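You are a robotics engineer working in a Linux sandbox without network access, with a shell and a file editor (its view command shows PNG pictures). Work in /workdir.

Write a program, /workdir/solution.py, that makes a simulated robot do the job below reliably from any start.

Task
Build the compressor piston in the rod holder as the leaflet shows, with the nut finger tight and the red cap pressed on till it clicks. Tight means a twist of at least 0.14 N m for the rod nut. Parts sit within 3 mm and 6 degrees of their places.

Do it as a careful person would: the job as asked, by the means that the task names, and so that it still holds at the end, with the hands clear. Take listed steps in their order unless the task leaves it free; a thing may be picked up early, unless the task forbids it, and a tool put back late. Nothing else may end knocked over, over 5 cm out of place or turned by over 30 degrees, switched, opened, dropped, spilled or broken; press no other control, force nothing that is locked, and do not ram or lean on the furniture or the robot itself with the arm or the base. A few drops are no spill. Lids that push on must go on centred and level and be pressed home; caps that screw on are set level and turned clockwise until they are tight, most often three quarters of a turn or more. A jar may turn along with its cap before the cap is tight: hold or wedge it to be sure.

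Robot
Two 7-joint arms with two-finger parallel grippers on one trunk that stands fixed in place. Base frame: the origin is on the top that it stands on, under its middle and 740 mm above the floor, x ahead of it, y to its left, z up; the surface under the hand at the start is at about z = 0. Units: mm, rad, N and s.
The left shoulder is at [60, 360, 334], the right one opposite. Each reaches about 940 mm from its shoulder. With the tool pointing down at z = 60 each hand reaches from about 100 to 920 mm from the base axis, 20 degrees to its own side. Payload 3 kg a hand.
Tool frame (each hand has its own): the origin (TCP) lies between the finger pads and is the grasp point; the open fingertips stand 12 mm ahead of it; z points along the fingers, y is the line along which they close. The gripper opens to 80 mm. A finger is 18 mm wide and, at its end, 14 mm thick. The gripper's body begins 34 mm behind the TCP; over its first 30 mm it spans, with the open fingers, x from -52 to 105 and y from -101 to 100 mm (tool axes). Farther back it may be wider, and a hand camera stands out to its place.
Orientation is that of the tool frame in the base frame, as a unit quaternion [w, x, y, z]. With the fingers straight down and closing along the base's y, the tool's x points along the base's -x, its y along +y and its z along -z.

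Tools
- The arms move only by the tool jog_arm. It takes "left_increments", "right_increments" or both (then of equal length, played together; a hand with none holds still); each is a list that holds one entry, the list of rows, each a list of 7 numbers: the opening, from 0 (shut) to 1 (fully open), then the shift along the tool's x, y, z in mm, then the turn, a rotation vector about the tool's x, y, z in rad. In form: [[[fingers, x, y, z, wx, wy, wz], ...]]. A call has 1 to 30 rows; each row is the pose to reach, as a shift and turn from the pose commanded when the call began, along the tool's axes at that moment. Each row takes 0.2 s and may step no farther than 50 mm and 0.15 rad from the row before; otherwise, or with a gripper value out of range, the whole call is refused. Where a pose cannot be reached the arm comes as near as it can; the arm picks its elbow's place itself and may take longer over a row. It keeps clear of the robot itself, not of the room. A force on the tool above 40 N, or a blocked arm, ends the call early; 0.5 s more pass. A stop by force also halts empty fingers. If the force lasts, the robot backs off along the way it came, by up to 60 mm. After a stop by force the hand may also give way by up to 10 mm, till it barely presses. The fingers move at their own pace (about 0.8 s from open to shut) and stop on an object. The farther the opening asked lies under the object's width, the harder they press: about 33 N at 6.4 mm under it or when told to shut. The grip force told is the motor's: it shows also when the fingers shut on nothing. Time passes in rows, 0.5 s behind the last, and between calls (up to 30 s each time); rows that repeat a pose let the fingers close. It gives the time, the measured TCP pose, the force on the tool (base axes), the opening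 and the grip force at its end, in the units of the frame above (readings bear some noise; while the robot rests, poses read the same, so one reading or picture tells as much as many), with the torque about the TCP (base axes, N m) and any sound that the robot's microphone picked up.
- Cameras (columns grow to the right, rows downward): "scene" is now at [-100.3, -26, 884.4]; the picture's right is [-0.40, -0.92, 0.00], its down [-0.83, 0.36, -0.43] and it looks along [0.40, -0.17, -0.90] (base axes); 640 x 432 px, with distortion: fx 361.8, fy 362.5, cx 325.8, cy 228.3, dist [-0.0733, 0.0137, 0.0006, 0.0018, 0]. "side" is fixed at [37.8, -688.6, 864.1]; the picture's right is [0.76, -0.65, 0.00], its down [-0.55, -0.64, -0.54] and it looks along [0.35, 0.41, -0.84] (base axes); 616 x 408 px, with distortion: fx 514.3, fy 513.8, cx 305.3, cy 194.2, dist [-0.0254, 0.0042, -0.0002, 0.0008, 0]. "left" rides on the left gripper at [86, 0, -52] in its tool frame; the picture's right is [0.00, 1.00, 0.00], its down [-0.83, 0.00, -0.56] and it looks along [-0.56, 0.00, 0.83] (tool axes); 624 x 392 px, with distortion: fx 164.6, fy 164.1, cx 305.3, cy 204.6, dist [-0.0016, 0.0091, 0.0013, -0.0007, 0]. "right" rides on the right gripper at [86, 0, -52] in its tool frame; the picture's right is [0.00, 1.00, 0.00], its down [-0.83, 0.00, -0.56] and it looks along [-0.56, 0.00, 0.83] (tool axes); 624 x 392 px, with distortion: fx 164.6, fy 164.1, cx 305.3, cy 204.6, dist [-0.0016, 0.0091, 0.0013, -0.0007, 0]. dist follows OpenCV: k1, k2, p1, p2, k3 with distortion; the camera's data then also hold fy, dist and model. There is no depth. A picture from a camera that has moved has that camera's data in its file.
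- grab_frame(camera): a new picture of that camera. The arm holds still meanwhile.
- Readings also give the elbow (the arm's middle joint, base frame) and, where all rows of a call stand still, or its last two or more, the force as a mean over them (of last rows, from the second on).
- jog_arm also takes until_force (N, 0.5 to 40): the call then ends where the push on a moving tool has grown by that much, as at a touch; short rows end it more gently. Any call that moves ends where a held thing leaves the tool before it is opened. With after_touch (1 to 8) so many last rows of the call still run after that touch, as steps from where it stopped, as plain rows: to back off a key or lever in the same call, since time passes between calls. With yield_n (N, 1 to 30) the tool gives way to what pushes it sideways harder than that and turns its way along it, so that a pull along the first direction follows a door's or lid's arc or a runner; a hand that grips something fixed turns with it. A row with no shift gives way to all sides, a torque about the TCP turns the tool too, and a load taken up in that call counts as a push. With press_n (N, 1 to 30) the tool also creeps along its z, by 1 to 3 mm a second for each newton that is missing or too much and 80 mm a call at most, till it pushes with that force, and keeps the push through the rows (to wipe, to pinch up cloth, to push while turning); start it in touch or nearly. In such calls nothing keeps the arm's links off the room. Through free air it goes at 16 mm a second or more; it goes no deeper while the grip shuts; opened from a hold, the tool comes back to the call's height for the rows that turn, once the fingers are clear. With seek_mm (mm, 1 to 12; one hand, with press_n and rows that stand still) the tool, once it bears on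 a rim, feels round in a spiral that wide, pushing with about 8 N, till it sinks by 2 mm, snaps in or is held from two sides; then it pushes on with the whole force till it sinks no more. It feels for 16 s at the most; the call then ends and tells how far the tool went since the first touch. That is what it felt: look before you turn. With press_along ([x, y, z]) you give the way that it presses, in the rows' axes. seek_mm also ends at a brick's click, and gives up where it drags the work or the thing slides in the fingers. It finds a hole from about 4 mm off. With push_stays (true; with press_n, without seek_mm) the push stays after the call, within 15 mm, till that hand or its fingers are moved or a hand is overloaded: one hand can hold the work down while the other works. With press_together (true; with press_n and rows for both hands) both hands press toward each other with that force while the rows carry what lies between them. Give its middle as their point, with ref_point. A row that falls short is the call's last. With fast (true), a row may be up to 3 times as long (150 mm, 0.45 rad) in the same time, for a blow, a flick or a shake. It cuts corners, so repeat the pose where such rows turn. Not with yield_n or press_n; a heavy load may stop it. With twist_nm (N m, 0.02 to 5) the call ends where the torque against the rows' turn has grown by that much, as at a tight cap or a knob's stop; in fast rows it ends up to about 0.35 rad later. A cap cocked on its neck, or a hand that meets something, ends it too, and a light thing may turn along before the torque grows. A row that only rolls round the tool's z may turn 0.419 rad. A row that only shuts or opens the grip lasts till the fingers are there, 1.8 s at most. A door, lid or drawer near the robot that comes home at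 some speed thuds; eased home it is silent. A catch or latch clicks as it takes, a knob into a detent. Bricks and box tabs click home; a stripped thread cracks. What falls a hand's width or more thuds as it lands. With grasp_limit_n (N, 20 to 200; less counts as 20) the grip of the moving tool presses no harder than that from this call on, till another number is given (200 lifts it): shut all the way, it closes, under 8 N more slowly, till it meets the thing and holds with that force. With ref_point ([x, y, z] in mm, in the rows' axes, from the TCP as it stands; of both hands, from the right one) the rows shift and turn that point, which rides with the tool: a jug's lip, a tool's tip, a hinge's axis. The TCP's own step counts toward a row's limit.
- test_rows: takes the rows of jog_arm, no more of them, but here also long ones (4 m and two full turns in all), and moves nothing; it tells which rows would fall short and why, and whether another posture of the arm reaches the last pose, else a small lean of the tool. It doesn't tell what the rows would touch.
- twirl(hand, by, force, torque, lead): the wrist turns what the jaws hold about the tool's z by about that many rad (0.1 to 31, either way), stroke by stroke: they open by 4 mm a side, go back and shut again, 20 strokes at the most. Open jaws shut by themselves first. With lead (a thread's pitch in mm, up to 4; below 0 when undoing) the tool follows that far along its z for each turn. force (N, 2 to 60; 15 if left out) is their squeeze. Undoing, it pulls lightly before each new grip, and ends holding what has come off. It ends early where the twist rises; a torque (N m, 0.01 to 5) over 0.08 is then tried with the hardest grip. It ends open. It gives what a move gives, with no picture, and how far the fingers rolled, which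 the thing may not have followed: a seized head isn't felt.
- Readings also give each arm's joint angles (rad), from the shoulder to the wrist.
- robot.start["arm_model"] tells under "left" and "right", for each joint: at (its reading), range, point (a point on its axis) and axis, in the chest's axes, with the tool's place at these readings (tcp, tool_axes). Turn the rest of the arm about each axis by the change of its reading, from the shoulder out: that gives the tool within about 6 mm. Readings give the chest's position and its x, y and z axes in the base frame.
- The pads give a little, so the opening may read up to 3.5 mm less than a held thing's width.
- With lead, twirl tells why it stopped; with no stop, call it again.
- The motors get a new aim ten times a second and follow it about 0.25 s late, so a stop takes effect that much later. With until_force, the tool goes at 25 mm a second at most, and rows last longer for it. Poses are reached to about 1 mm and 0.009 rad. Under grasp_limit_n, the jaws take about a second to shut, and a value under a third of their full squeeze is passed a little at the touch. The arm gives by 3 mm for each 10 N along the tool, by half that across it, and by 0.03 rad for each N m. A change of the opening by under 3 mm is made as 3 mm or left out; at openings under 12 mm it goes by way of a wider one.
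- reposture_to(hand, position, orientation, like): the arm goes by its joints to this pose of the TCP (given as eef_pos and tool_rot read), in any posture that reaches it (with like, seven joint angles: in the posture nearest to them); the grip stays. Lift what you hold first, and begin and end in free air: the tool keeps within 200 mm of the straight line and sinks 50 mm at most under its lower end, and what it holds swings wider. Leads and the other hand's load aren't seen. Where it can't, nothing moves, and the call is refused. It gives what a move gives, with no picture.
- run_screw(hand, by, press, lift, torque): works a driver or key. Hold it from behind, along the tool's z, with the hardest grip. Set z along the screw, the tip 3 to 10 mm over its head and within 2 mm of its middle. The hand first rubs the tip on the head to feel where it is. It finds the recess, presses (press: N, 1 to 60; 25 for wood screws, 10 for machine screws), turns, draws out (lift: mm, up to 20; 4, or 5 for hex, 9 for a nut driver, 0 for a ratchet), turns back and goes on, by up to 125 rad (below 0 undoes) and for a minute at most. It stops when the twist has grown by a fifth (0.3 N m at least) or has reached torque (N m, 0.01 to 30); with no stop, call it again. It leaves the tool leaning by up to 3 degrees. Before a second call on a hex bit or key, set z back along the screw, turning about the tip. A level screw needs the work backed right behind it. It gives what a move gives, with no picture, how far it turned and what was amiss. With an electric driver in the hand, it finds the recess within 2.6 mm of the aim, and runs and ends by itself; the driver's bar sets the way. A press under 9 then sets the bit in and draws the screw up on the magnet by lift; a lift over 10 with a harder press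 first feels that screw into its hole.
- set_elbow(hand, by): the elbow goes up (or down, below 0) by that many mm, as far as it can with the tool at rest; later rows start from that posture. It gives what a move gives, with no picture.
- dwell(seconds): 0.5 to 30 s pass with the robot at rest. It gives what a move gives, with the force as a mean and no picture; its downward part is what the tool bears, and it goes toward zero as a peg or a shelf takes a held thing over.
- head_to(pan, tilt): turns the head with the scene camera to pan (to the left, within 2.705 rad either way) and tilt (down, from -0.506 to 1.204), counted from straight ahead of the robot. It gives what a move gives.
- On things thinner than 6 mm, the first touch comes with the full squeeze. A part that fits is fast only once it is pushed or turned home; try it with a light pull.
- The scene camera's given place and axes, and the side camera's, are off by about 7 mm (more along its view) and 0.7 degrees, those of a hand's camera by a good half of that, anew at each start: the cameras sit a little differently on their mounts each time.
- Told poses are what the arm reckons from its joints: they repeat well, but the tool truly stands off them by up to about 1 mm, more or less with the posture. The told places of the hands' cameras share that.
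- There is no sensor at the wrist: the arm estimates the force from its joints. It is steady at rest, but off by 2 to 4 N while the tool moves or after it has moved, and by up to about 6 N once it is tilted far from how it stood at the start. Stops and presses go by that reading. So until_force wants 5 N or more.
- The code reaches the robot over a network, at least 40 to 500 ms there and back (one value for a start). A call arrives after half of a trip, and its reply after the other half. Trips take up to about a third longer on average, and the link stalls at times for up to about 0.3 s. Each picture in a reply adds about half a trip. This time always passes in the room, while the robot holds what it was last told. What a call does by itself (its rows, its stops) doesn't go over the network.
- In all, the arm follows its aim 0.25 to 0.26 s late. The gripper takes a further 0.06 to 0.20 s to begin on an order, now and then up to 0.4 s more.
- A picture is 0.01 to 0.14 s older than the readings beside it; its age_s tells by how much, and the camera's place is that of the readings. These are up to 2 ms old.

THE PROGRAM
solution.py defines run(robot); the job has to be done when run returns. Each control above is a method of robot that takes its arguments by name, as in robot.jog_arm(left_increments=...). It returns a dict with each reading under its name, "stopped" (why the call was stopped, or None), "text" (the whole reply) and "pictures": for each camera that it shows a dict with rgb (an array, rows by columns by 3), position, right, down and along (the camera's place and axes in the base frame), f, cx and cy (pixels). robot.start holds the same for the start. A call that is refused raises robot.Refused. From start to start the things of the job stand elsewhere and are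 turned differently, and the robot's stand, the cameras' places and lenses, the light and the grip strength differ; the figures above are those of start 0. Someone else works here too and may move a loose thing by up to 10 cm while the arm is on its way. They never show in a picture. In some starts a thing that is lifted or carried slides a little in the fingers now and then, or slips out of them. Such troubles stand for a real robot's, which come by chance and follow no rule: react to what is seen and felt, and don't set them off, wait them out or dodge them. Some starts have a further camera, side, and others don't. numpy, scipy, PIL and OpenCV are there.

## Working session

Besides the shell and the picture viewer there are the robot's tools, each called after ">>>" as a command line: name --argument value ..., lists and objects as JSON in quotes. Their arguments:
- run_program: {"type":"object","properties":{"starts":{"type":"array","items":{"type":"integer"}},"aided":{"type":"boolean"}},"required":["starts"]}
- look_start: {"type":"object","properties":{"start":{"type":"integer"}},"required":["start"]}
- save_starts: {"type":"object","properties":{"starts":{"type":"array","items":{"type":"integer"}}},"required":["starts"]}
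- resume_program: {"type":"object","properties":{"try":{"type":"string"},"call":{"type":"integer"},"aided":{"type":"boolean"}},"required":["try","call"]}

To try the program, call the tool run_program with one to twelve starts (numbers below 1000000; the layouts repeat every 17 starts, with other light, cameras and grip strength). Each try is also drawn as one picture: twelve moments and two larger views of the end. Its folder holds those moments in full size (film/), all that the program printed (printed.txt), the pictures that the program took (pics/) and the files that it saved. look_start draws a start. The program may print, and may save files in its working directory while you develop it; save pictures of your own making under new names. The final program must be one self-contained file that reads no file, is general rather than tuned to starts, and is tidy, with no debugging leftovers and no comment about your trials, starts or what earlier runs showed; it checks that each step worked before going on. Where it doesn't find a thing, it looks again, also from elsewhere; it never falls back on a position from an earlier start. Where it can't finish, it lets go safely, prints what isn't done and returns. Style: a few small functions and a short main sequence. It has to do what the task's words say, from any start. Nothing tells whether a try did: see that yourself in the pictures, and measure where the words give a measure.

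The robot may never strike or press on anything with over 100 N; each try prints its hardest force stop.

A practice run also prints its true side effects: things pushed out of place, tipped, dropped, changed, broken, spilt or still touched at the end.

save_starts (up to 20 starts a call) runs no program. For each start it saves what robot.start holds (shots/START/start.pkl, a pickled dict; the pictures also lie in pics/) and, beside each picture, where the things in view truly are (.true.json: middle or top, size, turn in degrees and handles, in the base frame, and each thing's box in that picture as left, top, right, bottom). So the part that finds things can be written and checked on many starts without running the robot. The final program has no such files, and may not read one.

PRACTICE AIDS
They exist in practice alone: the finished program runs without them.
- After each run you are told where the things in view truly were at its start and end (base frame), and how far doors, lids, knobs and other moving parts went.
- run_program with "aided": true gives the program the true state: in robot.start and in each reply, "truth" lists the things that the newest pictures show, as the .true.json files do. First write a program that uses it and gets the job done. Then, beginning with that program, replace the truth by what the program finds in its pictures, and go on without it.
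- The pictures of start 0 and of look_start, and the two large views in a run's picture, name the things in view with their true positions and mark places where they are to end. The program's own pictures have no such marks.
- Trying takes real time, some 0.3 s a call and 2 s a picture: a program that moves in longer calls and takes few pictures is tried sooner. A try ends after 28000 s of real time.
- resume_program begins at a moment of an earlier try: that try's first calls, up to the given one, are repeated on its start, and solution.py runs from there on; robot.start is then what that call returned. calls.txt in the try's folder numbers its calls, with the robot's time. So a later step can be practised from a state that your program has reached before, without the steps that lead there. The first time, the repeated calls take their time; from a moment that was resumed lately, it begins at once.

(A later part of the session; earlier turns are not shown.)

>>> run_program --starts '[60,61,63,68]' --aided true

```text
start 60: the program ran to its end; ended at 505 s after 339 calls; force stops 0; side effects: none; picture: runs/027_start60/film.png
truly, at the start (base frame, mm): piston rod middle [520.0, 476.0, 103.0], turned -105.0 degrees; bottom plate middle [278.0, 261.0, 10.0], turned -96.0 degrees; rider band middle [257.0, -71.0, 6.0], turned -63.0 degrees; ring carrier middle [177.0, 213.0, 7.0], turned -91.0 degrees; scraper ring middle [361.0, 0.0, 4.0], turned -109.0 degrees; ring carrier middle [210.0, 396.0, 7.0], turned -83.0 degrees; sealing ring middle [206.0, 131.0, 4.0], turned -70.0 degrees; ring carrier middle [150.0, 504.0, 7.0], turned -64.0 degrees; sealing ring middle [210.0, 39.0, 4.0], turned -117.0 degrees; band carrier middle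 [362.0, 334.0, 9.0], turned -64.0 degrees; rider band middle [404.0, -102.0, 6.0], turned -100.0 degrees; dowel pin middle [507.0, 428.0, 21.0], turned -105.0 degrees; dowel pin middle [499.0, 399.0, 21.0], turned -105.0 degrees; top plate middle [331.0, 431.0, 5.0], turned -73.0 degrees; rod washer middle [491.0, 368.0, 20.0], turned -105.0 degrees; rod nut middle [407.0, 132.0, 6.0], turned -66.0 degrees
truly, at the end (base frame, mm): piston rod middle [326.0, 213.0, 47.0], turned -73.0 degrees; bottom plate middle [278.0, 261.0, 10.0], turned -96.0 degrees; rider band middle [257.0, -71.0, 6.0], turned -63.0 degrees; ring carrier middle [177.0, 213.0, 7.0], turned -91.0 degrees; scraper ring middle [361.0, 0.0, 4.0], turned -109.0 degrees; ring carrier middle [210.0, 396.0, 7.0], turned -83.0 degrees; sealing ring middle [206.0, 131.0, 4.0], turned -70.0 degrees; ring carrier middle [150.0, 504.0, 7.0], turned -64.0 degrees; sealing ring middle [210.0, 39.0, 4.0], turned -117.0 degrees; band carrier middle [362.0, 334.0, 9.0], turned -64.0 degrees; rider band middle [404.0, -102.0, 6.0], turned -100.0 degrees; dowel pin middle [507.0, 428.0, 21.0], turned -105.0 degrees; dowel pin middle [499.0, 399.0, 21.0], turned -105.0 degrees; top plate middle [331.0, 431.0, 5.0], turned -73.0 degrees; rod washer middle [491.0, 368.0, 20.0], turned -105.0 degrees; rod nut middle [407.0, 132.0, 6.0], turned -66.0 degrees
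rod: it is not between the fingers
rod: it is not between the fingers
rod: it is not between the fingers
rod: it is not between the fingers
rod: it is not between the fingers
rod: it is not between the fingers
rod: it is not between the fingers
rod: it is not between the fingers
rod: it is not between the fingers
Stopped: the rod could not be seated. Not built in: rod, bottom plate, rider band, ring carrier, scraper ring, ring carrier, sealing ring, ring carrier, sealing ring, band carrier, rider band, dowel pin, dowel pin, top plate, washer, nut, cap.
robot time 504.9 calls 339 cpu 40

start 61: the program ran to its end; ended at 1046 s after 601 calls; force stops 0; side effects: none; picture: runs/027_start61/film.png
truly, at the start (base frame, mm): piston rod middle [504.0, 354.0, 103.0], turned -99.0 degrees; bottom plate middle [356.0, 344.0, 10.0], turned -64.0 degrees; rider band middle [146.0, -23.0, 6.0], turned -124.0 degrees; ring carrier middle [233.0, 335.0, 7.0], turned -71.0 degrees; scraper ring middle [335.0, 39.0, 4.0], turned -80.0 degrees; ring carrier middle [261.0, 429.0, 7.0], turned -85.0 degrees; sealing ring middle [248.0, 219.0, 4.0], turned -78.0 degrees; ring carrier middle [169.0, 505.0, 7.0], turned -67.0 degrees; sealing ring middle [256.0, 46.0, 4.0], turned -97.0 degrees; band carrier middle [431.0, 448.0, 9.0], turned -69.0 degrees; rider band middle [258.0, -102.0, 6.0], turned -74.0 degrees; dowel pin middle [496.0, 305.0, 21.0], turned -99.0 degrees; dowel pin middle [491.0, 275.0, 21.0], turned -99.0 degrees; top plate middle [277.0, 530.0, 5.0], turned -68.0 degrees; rod washer middle [486.0, 244.0, 20.0], turned -99.0 degrees; rod nut middle [249.0, 109.0, 6.0], turned -79.0 degrees
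truly, at the end (base frame, mm): piston rod middle [360.0, 220.0, 103.0], turned -90.0 degrees; bottom plate middle [360.0, 220.0, 90.0], turned -94.0 degrees; rider band middle [359.0, 220.0, 94.0], turned -109.0 degrees; ring carrier middle [360.0, 220.0, 120.0], turned -116.0 degrees; scraper ring middle [359.0, 220.0, 109.0], turned -79.0 degrees; ring carrier middle [360.0, 220.0, 107.0], turned -130.0 degrees; sealing ring middle [360.0, 220.0, 123.0], turned 11.0 degrees; ring carrier middle [360.0, 220.0, 134.0], turned -142.0 degrees; sealing ring middle [360.0, 220.0, 136.0], turned -67.0 degrees; band carrier middle [360.0, 220.0, 149.0], turned -91.0 degrees; rider band middle [360.0, 221.0, 151.0], turned -46.0 degrees; top plate middle [277.0, 530.0, 5.0], turned -68.0 degrees; rod washer middle [486.0, 243.0, 20.0], turned -99.0 degrees; rod nut middle [249.0, 109.0, 6.0], turned -79.0 degrees; thread cap middle [425.0, 88.0, 7.0], turned -70.0 degrees; setting block middle [496.0, 302.0, 18.0], turned -99.0 degrees
dowel pin: it is not between the fingers
dowel pin: it is not between the fingers
dowel pin: it is not between the fingers
dowel pin: it is not between the fingers
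dowel pin: it is not between the fingers
dowel pin: it is not between the fingers
dowel pin: it is not between the fingers
dowel pin: it is not between the fingers
dowel pin: it is not between the fingers
Stopped: the dowel pin could not be seated. Not built in: dowel pin, top plate, washer, nut, cap.
robot time 1046.4 calls 601 cpu 60

start 63: the program ran to its end; ended at 373 s after 227 calls; force stops 10, the hardest at 40 N; side effects: none; picture: runs/027_start63/film.png
truly, at the start (base frame, mm): piston rod middle [416.0, 442.0, 103.0], turned -69.0 degrees; bottom plate middle [258.0, 259.0, 10.0], turned -64.0 degrees; rider band middle [150.0, -8.0, 6.0], turned -97.0 degrees; ring carrier middle [170.0, 260.0, 7.0], turned -77.0 degrees; scraper ring middle [381.0, -2.0, 4.0], turned -130.0 degrees; ring carrier middle [185.0, 430.0, 7.0], turned -104.0 degrees; sealing ring middle [225.0, 135.0, 4.0], turned -92.0 degrees; ring carrier middle [217.0, 531.0, 7.0], turned -83.0 degrees; sealing ring middle [255.0, 9.0, 4.0], turned -87.0 degrees; band carrier middle [318.0, 375.0, 9.0], turned -79.0 degrees; rider band middle [341.0, -111.0, 6.0], turned -106.0 degrees; dowel pin middle [434.0, 395.0, 21.0], turned -69.0 degrees; dowel pin middle [445.0, 367.0, 21.0], turned -69.0 degrees; top plate middle [314.0, 493.0, 5.0], turned -63.0 degrees; rod washer middle [457.0, 337.0, 20.0], turned -69.0 degrees; rod nut middle [469.0, 231.0, 6.0], turned -64.0 degrees
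truly, at the end (base frame, mm): piston rod middle [360.0, 220.0, 103.0], turned -90.0 degrees; bottom plate middle [258.0, 259.0, 10.0], turned -64.0 degrees; rider band middle [150.0, -8.0, 6.0], turned -97.0 degrees; ring carrier middle [170.0, 260.0, 7.0], turned -77.0 degrees; scraper ring middle [381.0, -2.0, 4.0], turned -130.0 degrees; ring carrier middle [185.0, 430.0, 7.0], turned -104.0 degrees; sealing ring middle [225.0, 135.0, 4.0], turned -92.0 degrees; ring carrier middle [217.0, 531.0, 7.0], turned -83.0 degrees; sealing ring middle [255.0, 9.0, 4.0], turned -87.0 degrees; band carrier middle [318.0, 375.0, 9.0], turned -79.0 degrees; rider band middle [341.0, -111.0, 6.0], turned -106.0 degrees; top plate middle [314.0, 493.0, 5.0], turned -63.0 degrees; rod washer middle [457.0, 337.0, 20.0], turned -69.0 degrees; rod nut middle [469.0, 231.0, 6.0], turned -64.0 degrees; thread cap middle [324.0, 122.0, 7.0], turned -111.0 degrees; setting block middle [435.0, 393.0, 18.0], turned -69.0 degrees
bottom plate: the arm stopped: stopped in row 15 (left hand): the force on the tool passed its limit at 40 N (the readings are from after the stop); the commanded pose is now the measured one
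bottom plate: the arm stopped: stopped in row 15 (left hand): the force on the tool passed its limit at 40 N (the readings are from after the stop); the commanded pose is now the measured one
bottom plate: the arm stopped: stopped in row 15 (left hand): the force on the tool passed its limit at 40 N (the readings are from after the stop); the commanded pose is now the measured one
bottom plate: the arm stopped: stopped in row 15 (left hand): the force on the tool passed its limit at 40 N (the readings are from after the stop); the commanded pose is now the measured one
bottom plate: the arm stopped: stopped in row 15 (left hand): the force on the tool passed its limit at 40 N (the readings are from after the stop); the commanded pose is now the measured one
bottom plate: the arm stopped: stopped in row 15 (left hand): the force on the tool passed its limit at 40 N (the readings are from after the stop); the commanded pose is now the measured one
bottom plate: the arm stopped: stopped in row 15 (left hand): the force on the tool passed its limit at 40 N (the readings are from after the stop); the commanded pose is now the measured one
bottom plate: the arm stopped: stopped in row 15 (left hand): the force on the tool passed its limit at 40 N (the readings are from after the stop); the commanded pose is now the measured one
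bottom plate: the arm stopped: stopped in row 15 (left hand): the force on the tool passed its limit at 40 N (the readings are from after the stop); the commanded pose is now the measured one
bottom plate: the arm stopped: stopped in row 15 (left hand): the force on the tool passed its limit at 40 N (the readings are from after the stop); the commanded pose is now the measured one
Stopped: the bottom plate could not be seated. Not built in: bottom plate, rider band, ring carrier, scraper ring, ring carrier, sealing ring, ring carrier, sealing ring, band carrier, rider band, dowel pin, dowel pin, top plate, washer, nut, cap.
robot time 372.9 calls 227 cpu 36

start 68: the program ran to its end; ended at 974 s after 486 calls; force stops 0; side effects: none; picture: runs/027_start68/film.png
truly, at the start (base frame, mm): piston rod middle [528.0, 51.0, 103.0], turned -88.0 degrees; bottom plate middle [250.0, -138.0, 10.0], turned -68.0 degrees; rider band middle [255.0, -507.0, 6.0], turned -111.0 degrees; ring carrier middle [222.0, -47.0, 7.0], turned -96.0 degrees; scraper ring middle [389.0, -435.0, 4.0], turned -71.0 degrees; ring carrier middle [178.0, 35.0, 7.0], turned -78.0 degrees; sealing ring middle [179.0, -260.0, 4.0], turned -81.0 degrees; ring carrier middle [282.0, 39.0, 7.0], turned -114.0 degrees; sealing ring middle [213.0, -360.0, 4.0], turned -95.0 degrees; band carrier middle [369.0, 21.0, 9.0], turned -79.0 degrees; rider band middle [390.0, -526.0, 6.0], turned -98.0 degrees; top plate middle [336.0, 162.0, 5.0], turned -111.0 degrees; rod washer middle [532.0, -61.0, 20.0], turned -88.0 degrees; rod nut middle [269.0, -215.0, 6.0], turned -104.0 degrees; thread cap middle [411.0, -281.0, 7.0], turned -85.0 degrees; setting block middle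 [529.0, -1.0, 18.0], turned -88.0 degrees
truly, at the end (base frame, mm): piston rod middle [360.0, -180.0, 103.0], turned -91.0 degrees; bottom plate middle [360.0, -180.0, 90.0], turned -114.0 degrees; rider band middle [360.0, -180.0, 94.0], turned -52.0 degrees; ring carrier middle [360.0, -180.0, 107.0], turned -97.0 degrees; scraper ring middle [359.0, -180.0, 109.0], turned -176.0 degrees; ring carrier middle [360.0, -180.0, 133.0], turned -124.0 degrees; sealing ring middle [360.0, -180.0, 122.0], turned -112.0 degrees; ring carrier middle [360.0, -180.0, 120.0], turned -160.0 degrees; sealing ring middle [359.0, -180.0, 136.0], turned -80.0 degrees; band carrier middle [360.0, -180.0, 149.0], turned -91.0 degrees; rider band middle [359.0, -180.0, 151.0], turned 36.0 degrees; dowel pin middle [359.0, -196.0, 155.0], turned -46.0 degrees; dowel pin middle [360.0, -163.0, 155.0], turned 105.0 degrees; top plate middle [360.0, -180.0, 162.0], turned 89.0 degrees; rod washer middle [359.0, -180.0, 169.0], turned -103.0 degrees; rod nut middle [360.0, -180.0, 177.0], turned -118.0 degrees
The piston is built.
robot time 973.5 calls 486 cpu 59
```

```bash
cd /workdir; wc -l dev/s*.py; cat dev/s1_geom.py dev/s3_motion.py
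```

```text
   76 dev/s1_geom.py
  257 dev/s2_vision.py
  219 dev/s3_motion.py
  421 dev/s4_job.py
   39 dev/shim.py
    9 dev/surv.py
 1021 total
"""Builds the compressor piston in its rod holder, with one arm and that arm's camera.

Lengths are mm and angles rad, in the base frame unless said otherwise. A pose is
(x, y, z, yaw, lean): the tool's place, and its wrist leaning by `lean` toward `yaw`.
Discs are held at a slant, so that the rod can pass through them and clear the hand.
"""
from collections import namedtuple
from contextlib import suppress
from copy import copy

import cv2
import numpy as np
from scipy.optimize import least_squares
from scipy.spatial.transform import Rotation


class Trouble(Exception):
    """A step could not be done."""


class NoWay(Trouble):
    """The arm cannot get there."""


# ---------------------------------------------------------------- geometry

def turn(axis, angle):
    """Rotation matrices about the x, y or z axis (0, 1, 2)."""
    angle = np.asarray(angle, float)
    i, j = (axis + 1) % 3, (axis + 2) % 3
    matrix = np.zeros(angle.shape + (3, 3))
    matrix[..., axis, axis] = 1
    matrix[..., i, i] = matrix[..., j, j] = np.cos(angle)
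    matrix[..., j, i], matrix[..., i, j] = np.sin(angle), -np.sin(angle)
    return matrix


def attitude(yaw, lean):
    return turn(2, yaw) @ turn(1, np.asarray(lean) + np.pi)


def wrap(angle, period=2 * np.pi):
    return (angle + period / 2) % period - period / 2


def heading(yaw):
    return np.array([np.cos(yaw), np.sin(yaw)])


def pose_at(place, z, yaw, lean=0.0, point=(0, 0, 0)):
    """The pose that brings a point of the tool frame to a place and height."""
    return np.r_[np.r_[place[:2], z] - attitude(yaw, lean) @ point, yaw, lean]


def back_off(pose, distance):
    """A pose shifted toward the wrist, from which the camera sees past the fingers."""
    return pose + np.r_[distance * heading(pose[3]), 0, 0, 0]


def at_height(pose, z):
    pose = np.array(pose, float)
    pose[..., 2] = z
    return pose


# An obstacle is an upright prism on the table: a rectangle, grown by a radius.
Block = namedtuple('Block', 'x y top radius yaw half_length half_width', defaults=(0, 0, 0, 0))


def distance_to(block, points):
    local = (points - [block.x, block.y, block.top]) @ turn(2, block.yaw)
    beside = np.maximum(np.abs(local[..., :2]) - [block.half_length, block.half_width], 0)
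    beside = np.maximum(np.linalg.norm(beside, axis=-1) - block.radius, 0)
    return np.hypot(beside, np.maximum(local[..., 2], 0))


# ---------------------------------------------------------------- the arm

SHOULDERS = {'left': np.array([60.0, 360, 334]), 'right': np.array([60.0, -360, 334])}
SIGNS = {'left': np.array([-1, 1, -1, 1, -1, 1, -1]), 'right': np.ones(7)}
LINKS = np.array([(0, 0, 0), (0, 0, 0), (0, 0, 316), (82.5, 0, 0), (-82.5, 0, 384), (0, 0, 0), (-88, 0, 207)])
LOWEST = np.array([-2.862, -1.727, -2.862, 0.105, -2.862, -0.575, -3.647])
HIGHEST = np.array([2.862, 1.727, 2.862, 3.036, 2.862, 3.124, 2.076])
HOME = np.array([0.2, -0.35, 0, 2.2, 0, 1.3, -0.2])
BALLS = np.array(  # the arm as spheres: link, x, y, z, radius
    [(0, 0, 0, -290, 80), (0, 0, 0, -200, 65), (0, 0, -20, -130, 60), (0, 0, -60, -60, 58), (0, 0, -65, 0, 62),
     (1, 0, 65, 0, 62), (1, 0, 55, 70, 58), (1, 0, 0, 140, 60), (2, 0, 0, -100, 60), (2, 40, 35, -45, 58),
     (2, 82.5, 55, 0, 58), (3, 0, -55, 0, 58), (3, -45, -35, 50, 58), (3, -82.5, 0, 110, 60), (4, 0, 0, -220, 60),
     (4, 0, 45, -160, 45), (4, 0, 80, -110, 36), (4, 0, 85, -60, 36), (4, 0, 75, 0, 54), (5, 0, 0, 0, 54),
     (5, -45, 0, 0, 50), (5, -88, 0, -35, 48), (5, -88, 0, 25, 47), (6, 0, 0, -140, 46), (6, -42, -42, -140, 30),
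     (6, 0, 0, -105, 34), (6, -40, 0, -66, 21), (6, 92, 0, -64, 21)]
    + [(6, 0, y, z, 26) for y in range(-81, 82, 27) for z in (-56, -95)])
MAST = np.c_[np.linspace((10, 0, 0), (-100, 0, 885), 12), np.full(12, 60)]
WALL = Block(1000, 0, 450, 0, 0, 300, 2000)
CARRY = 255  # height of the tool from which a held part clears the rod


def frames(side, joints):
    """Origin and axes of each link; the last is the tool."""
    joints = joints * SIGNS[side]
    origin, axes, found = SHOULDERS[side], np.eye(3), []
    for k, link in enumerate(LINKS):
        origin = origin + axes @ link
        axes = axes @ turn(1 if k % 2 else 2, joints[..., k])
        found.append((origin, axes))
    return found


def spheres(side, joints, balls):
    links = frames(side, joints)
    return np.stack([links[int(b[0])][0] + links[int(b[0])][1] @ b[1:4] for b in balls], -2)


def follow(side, joints, paths):
    """The joint angles with which the arm follows each path, and by how much it falls short."""
    joints, trail, short = np.tile(joints, (len(paths), 1)), [], 0
    for poses in np.swapaxes(paths, 0, 1):
        for _ in range(2):
            links = frames(side, joints)
            tool, axes = links[-1]
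            twist = Rotation.from_matrix(attitude(poses[:, 3], poses[:, 4]) @ axes.transpose(0, 2, 1)).as_rotvec()
            error = np.c_[(poses[:, :3] - tool) / 300, twist]
            pivots = [a[:, :, 1 if k % 2 else 2] * SIGNS[side][k] for k, (_, a) in enumerate(links)]
            jacobian = np.stack([np.c_[np.cross(a, tool - o) / 300, a] for a, (o, _) in zip(pivots, links)], -1)
            weights = np.linalg.solve(jacobian @ jacobian.transpose(0, 2, 1) + 1e-4 * np.eye(6), error[..., None])
            joints = joints + np.clip((weights * jacobian).sum(1), -0.5, 0.5)
        trail.append(joints)
        short = np.maximum(short, np.linalg.norm(error, axis=1))
    return np.stack(trail, 1), short


class Arm:
    def __init__(self, robot, side):
        self.robot, self.side, self.opening, self.pose = robot, side, 80.0, np.zeros(5)
        self.other, self.way_in, self.sounds = 'left' if side == 'right' else 'right', None, ''
        self.mount, self.holder = np.zeros(6), None  # its camera's true seat, and the holder's place by its reckoning
        self.read(robot.start)

    def read(self, reply, trust=1.0):
        """Take in a reply, and draw the pose believed to be commanded toward the measured one."""
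        self.reply = reply
        self.position = np.array(reply[self.side + '_eef_pos'])
        self.axes = Rotation.from_quat(np.roll(reply[self.side + '_tool_rot'], -1)).as_matrix()
        self.joints = np.array(reply[self.side + '_joint angles'])
        self.width = reply[self.side + '_gripper_width']
        self.sounds += reply.get('heard') or ''
        if trust < 1:
            place, axes = self.pose[:3], attitude(*self.pose[3:])
            twist = Rotation.from_matrix(self.axes @ axes.T).as_rotvec()
            self.aim = place + trust * (self.position - place), Rotation.from_rotvec(trust * twist).as_matrix() @ axes
        else:
            yaw = self.pose[3] + wrap(np.arctan2(-self.axes[0, 1], self.axes[1, 1]) - self.pose[3])
            lean = np.arctan2(-self.axes[:2, 2] @ heading(yaw), -self.axes[2, 2])
            self.pose, self.aim = np.r_[self.position, yaw, lean], (self.position, self.axes)

    def look(self):
        return Picture(self.robot.grab_frame(camera=self.side)['pictures'][self.side], self.mount)

    def path(self, corners, step, swing):
        """Poses from corner to corner, on arcs round the shoulder; works on many routes at once."""
        corners, shoulder = np.array(corners, float), SHOULDERS[self.side][:2]
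        x, y = np.moveaxis(corners[..., :2] - shoulder, -1, 0)
        corners[..., 0], corners[..., 1] = np.hypot(x, y), np.unwrap(np.arctan2(y, x))
        legs = []
        for a, b in zip(np.moveaxis(corners, -2, 0), np.moveaxis(corners, -2, 0)[1:]):
            change = np.moveaxis(b - a, -1, 0)
            length = np.linalg.norm([change[0], change[1] * np.maximum(a, b)[..., 0], change[2]], axis=0)
            count = int(max(length.max() / step, np.hypot(*change[3:]).max() / swing)) + 1
            legs.append(np.linspace(a, b, count + 1, axis=-2)[..., 1:, :])
        poses = np.concatenate(legs, -2)
        poses[..., :2] = shoulder + poses[..., :1] * np.moveaxis(heading(poses[..., 1]), 0, -1)
        return poses

    def rows(self, poses):
        place, axes = self.aim
        turns = Rotation.from_matrix(axes.T @ attitude(poses[:, 3], poses[:, 4])).as_rotvec()
        rows = np.c_[np.full(len(poses), self.opening / 80), (poses[:, :3] - place) @ axes, turns]
        return {self.side + '_increments': [rows.tolist()]}

    def move(self, *corners, step=40, **options):
        """Go through these poses; tell why the arm stopped before the last, or None."""
        poses = self.path([self.pose, *corners], step, 0.125)
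        poses = np.r_[poses, poses[-1:]]
        for part in np.array_split(poses, len(poses) // 24 + 1):
            reply = self.robot.jog_arm(**self.rows(part), **options)
            self.pose = part[-1]
            short = np.linalg.norm(reply[self.side + '_eef_pos'] - self.pose[:3]) > 8
            if reply['stopped'] or short:
                self.read(reply)
                return reply['stopped'] or 'it fell short'
            self.read(reply, 0.3)
        return None

    def go(self, *corners, **options):
        stop = self.move(*corners, **options)
        if stop:
            raise Trouble('the arm stopped: ' + stop)

    def grip(self, opening):
        self.opening = opening
        self.move(self.pose)

    def rise(self, z=CARRY, step=40):
        if self.pose[2] < z - 1:
            self.go(at_height(self.pose, z), step=step)

    def touch_down(self, pose, depth, force=8):
        """Go down to a pose and slowly on below it till the tool bears; tell how high over that pose it stopped."""
        self.move(*(pose - [0, 0, z, 0, 0] for z in range(-5, depth + 1, 2)), step=6, until_force=force)
        return self.position[2] - pose[2]

    def strain(self, routes, blocks):
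        """How near each route comes to the joints' limits, the robot and the room; infinite if it is barred."""
        joints, short = follow(self.side, self.joints, self.path(routes, 70, 0.25))
        slack = np.minimum(joints - LOWEST, HIGHEST - joints).min(-1)
        cost = np.full(len(routes), np.inf)
        able = (short < 0.08) & (slack.min(1) > 0.02)
        if not able.any():
            return cost
        joints, slack = joints[able], slack[able]
        fingers = [(6, x, side * (self.opening / 2 + 7), z, 8) for side in (-1, 1) for x in (-4, 4) for z in (6, -15)]
        balls = np.r_[BALLS, fingers]
        centres, radii = spheres(self.side, joints, balls), balls[:, 4]
        room = np.min([(distance_to(block, centres[:, :, 8:]) - radii[8:]).min((1, 2)) for block in blocks], 0)
        others = np.c_[spheres(self.other, np.array(self.reply[self.other + '_joint angles']), BALLS), BALLS[:, 4] + 20]
        fixed = np.r_[MAST, others[:12]]
        gaps = [(np.linalg.norm(centres[:, :, 8:] - b[:3], axis=-1) - radii[8:] - b[3]).min((1, 2)) for b in fixed]
        gaps += [(np.linalg.norm(centres[:, :, 18:] - centres[:, :, k:k + 1], axis=-1) - radii[18:] - radii[k]).min((1, 2))
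                 for k in range(8)]
        robot = np.min(gaps + [centres[:, :, 8:23, 2].min((1, 2)) - 100], 0)
        lack = np.maximum(0, [2 - room / 12, 1 - robot / 50, 1 - slack.min(1) / 0.4, 1 - slack[:, -1] / 0.7])
        travel = np.abs(np.diff(joints, axis=1)).sum((1, 2)) + 2 * np.abs(joints[:, -1, 2])
        cost[able] = np.where((room > 3) & (robot > 10), (lack ** 2).sum(0) + 0.03 * travel, np.inf)
        return cost

    def reaches(self, route):
        poses = self.path(route, 70, 0.25)
        poses = poses[np.unique(np.linspace(0, len(poses) - 1, 30).round().astype(int))]
        return 'every row is in reach' in self.robot.test_rows(**self.rows(poses))['text']

    def go_home(self):
        """Unwind the arm, high over the table."""
        self.rise(400)
        place, axes = frames(self.side, HOME)[-1]
        orientation = np.roll(Rotation.from_matrix(axes).as_quat(), 1)
        with suppress(self.robot.Refused):
            self.read(self.robot.reposture_to(hand=self.side, position=place.tolist(), orientation=orientation.tolist(),
                                              like=HOME.tolist()))

    def choose(self, routes, blocks, penalties=0.0, limit=np.inf):
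        """The best of these routes from where the tool is; None if all are barred."""
        routes = np.array([[self.pose, *route] for route in routes])
        cost = self.strain(routes, blocks) + penalties
        return next((routes[k, 1:] for k in np.argsort(cost)[:6] if cost[k] < limit and self.reaches(routes[k])), None)

    def crossings(self, route):
        """The ways over the table to a route's start: turning left or right; low, high, or coming in from outside."""
        swing = wrap(route[0, 3] - self.pose[3])
        outward = route[0, :2] - SHOULDERS[self.side][:2]
        for way in (swing, swing - np.copysign(2 * np.pi, swing)):
            goals = route + [0, 0, 0, self.pose[3] + way - route[0, 3], 0]
            for z, out in ((CARRY, 0), (CARRY + 100, 0), (CARRY, 140)):
                ends = np.array([self.pose, goals[0] + np.r_[outward * out / np.linalg.norm(outward), 0, 0, 0]])
                yield [*at_height(ends, np.maximum(ends[:, 2], z)), *goals]

    def leave(self):
        """Go up to the carrying height, the way that the tool came down."""
        way_in, self.way_in = self.way_in, None
        if way_in is not None and self.pose[2] < 95:
            self.go(at_height(self.pose, max(self.pose[2], way_in[2, 2])), np.r_[way_in[1, :3], self.pose[3:]])
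        self.rise()

    def approach(self, choices, blocks, penalties=0.0):
        """Cross over to the first pose of the best of these routes, and return that route."""
        self.leave()
        penalties = np.repeat(penalties + np.zeros(len(choices)), 6)
        for limit in (3, np.inf):
            route = self.choose([way for c in np.array(choices) for way in self.crossings(c)], blocks, penalties, limit)
            if route is not None:
                self.way_in = route
                self.go(*route[:3])
                return route[2:]
            if limit < np.inf:
                self.go_home()
        raise NoWay('the hand finds no way there')

    def park(self):
        """Swing out of the way of the other arm."""
        shoulder = SHOULDERS[self.side][:2]
        outward = np.sign(shoulder[1])
        self.leave()
        self.rise(430)
        self.approach([[pose_at(shoulder + 440 * heading(outward), 430, outward * yaw)] for yaw in (0, 0.8, 1.6)], [WALL])
```

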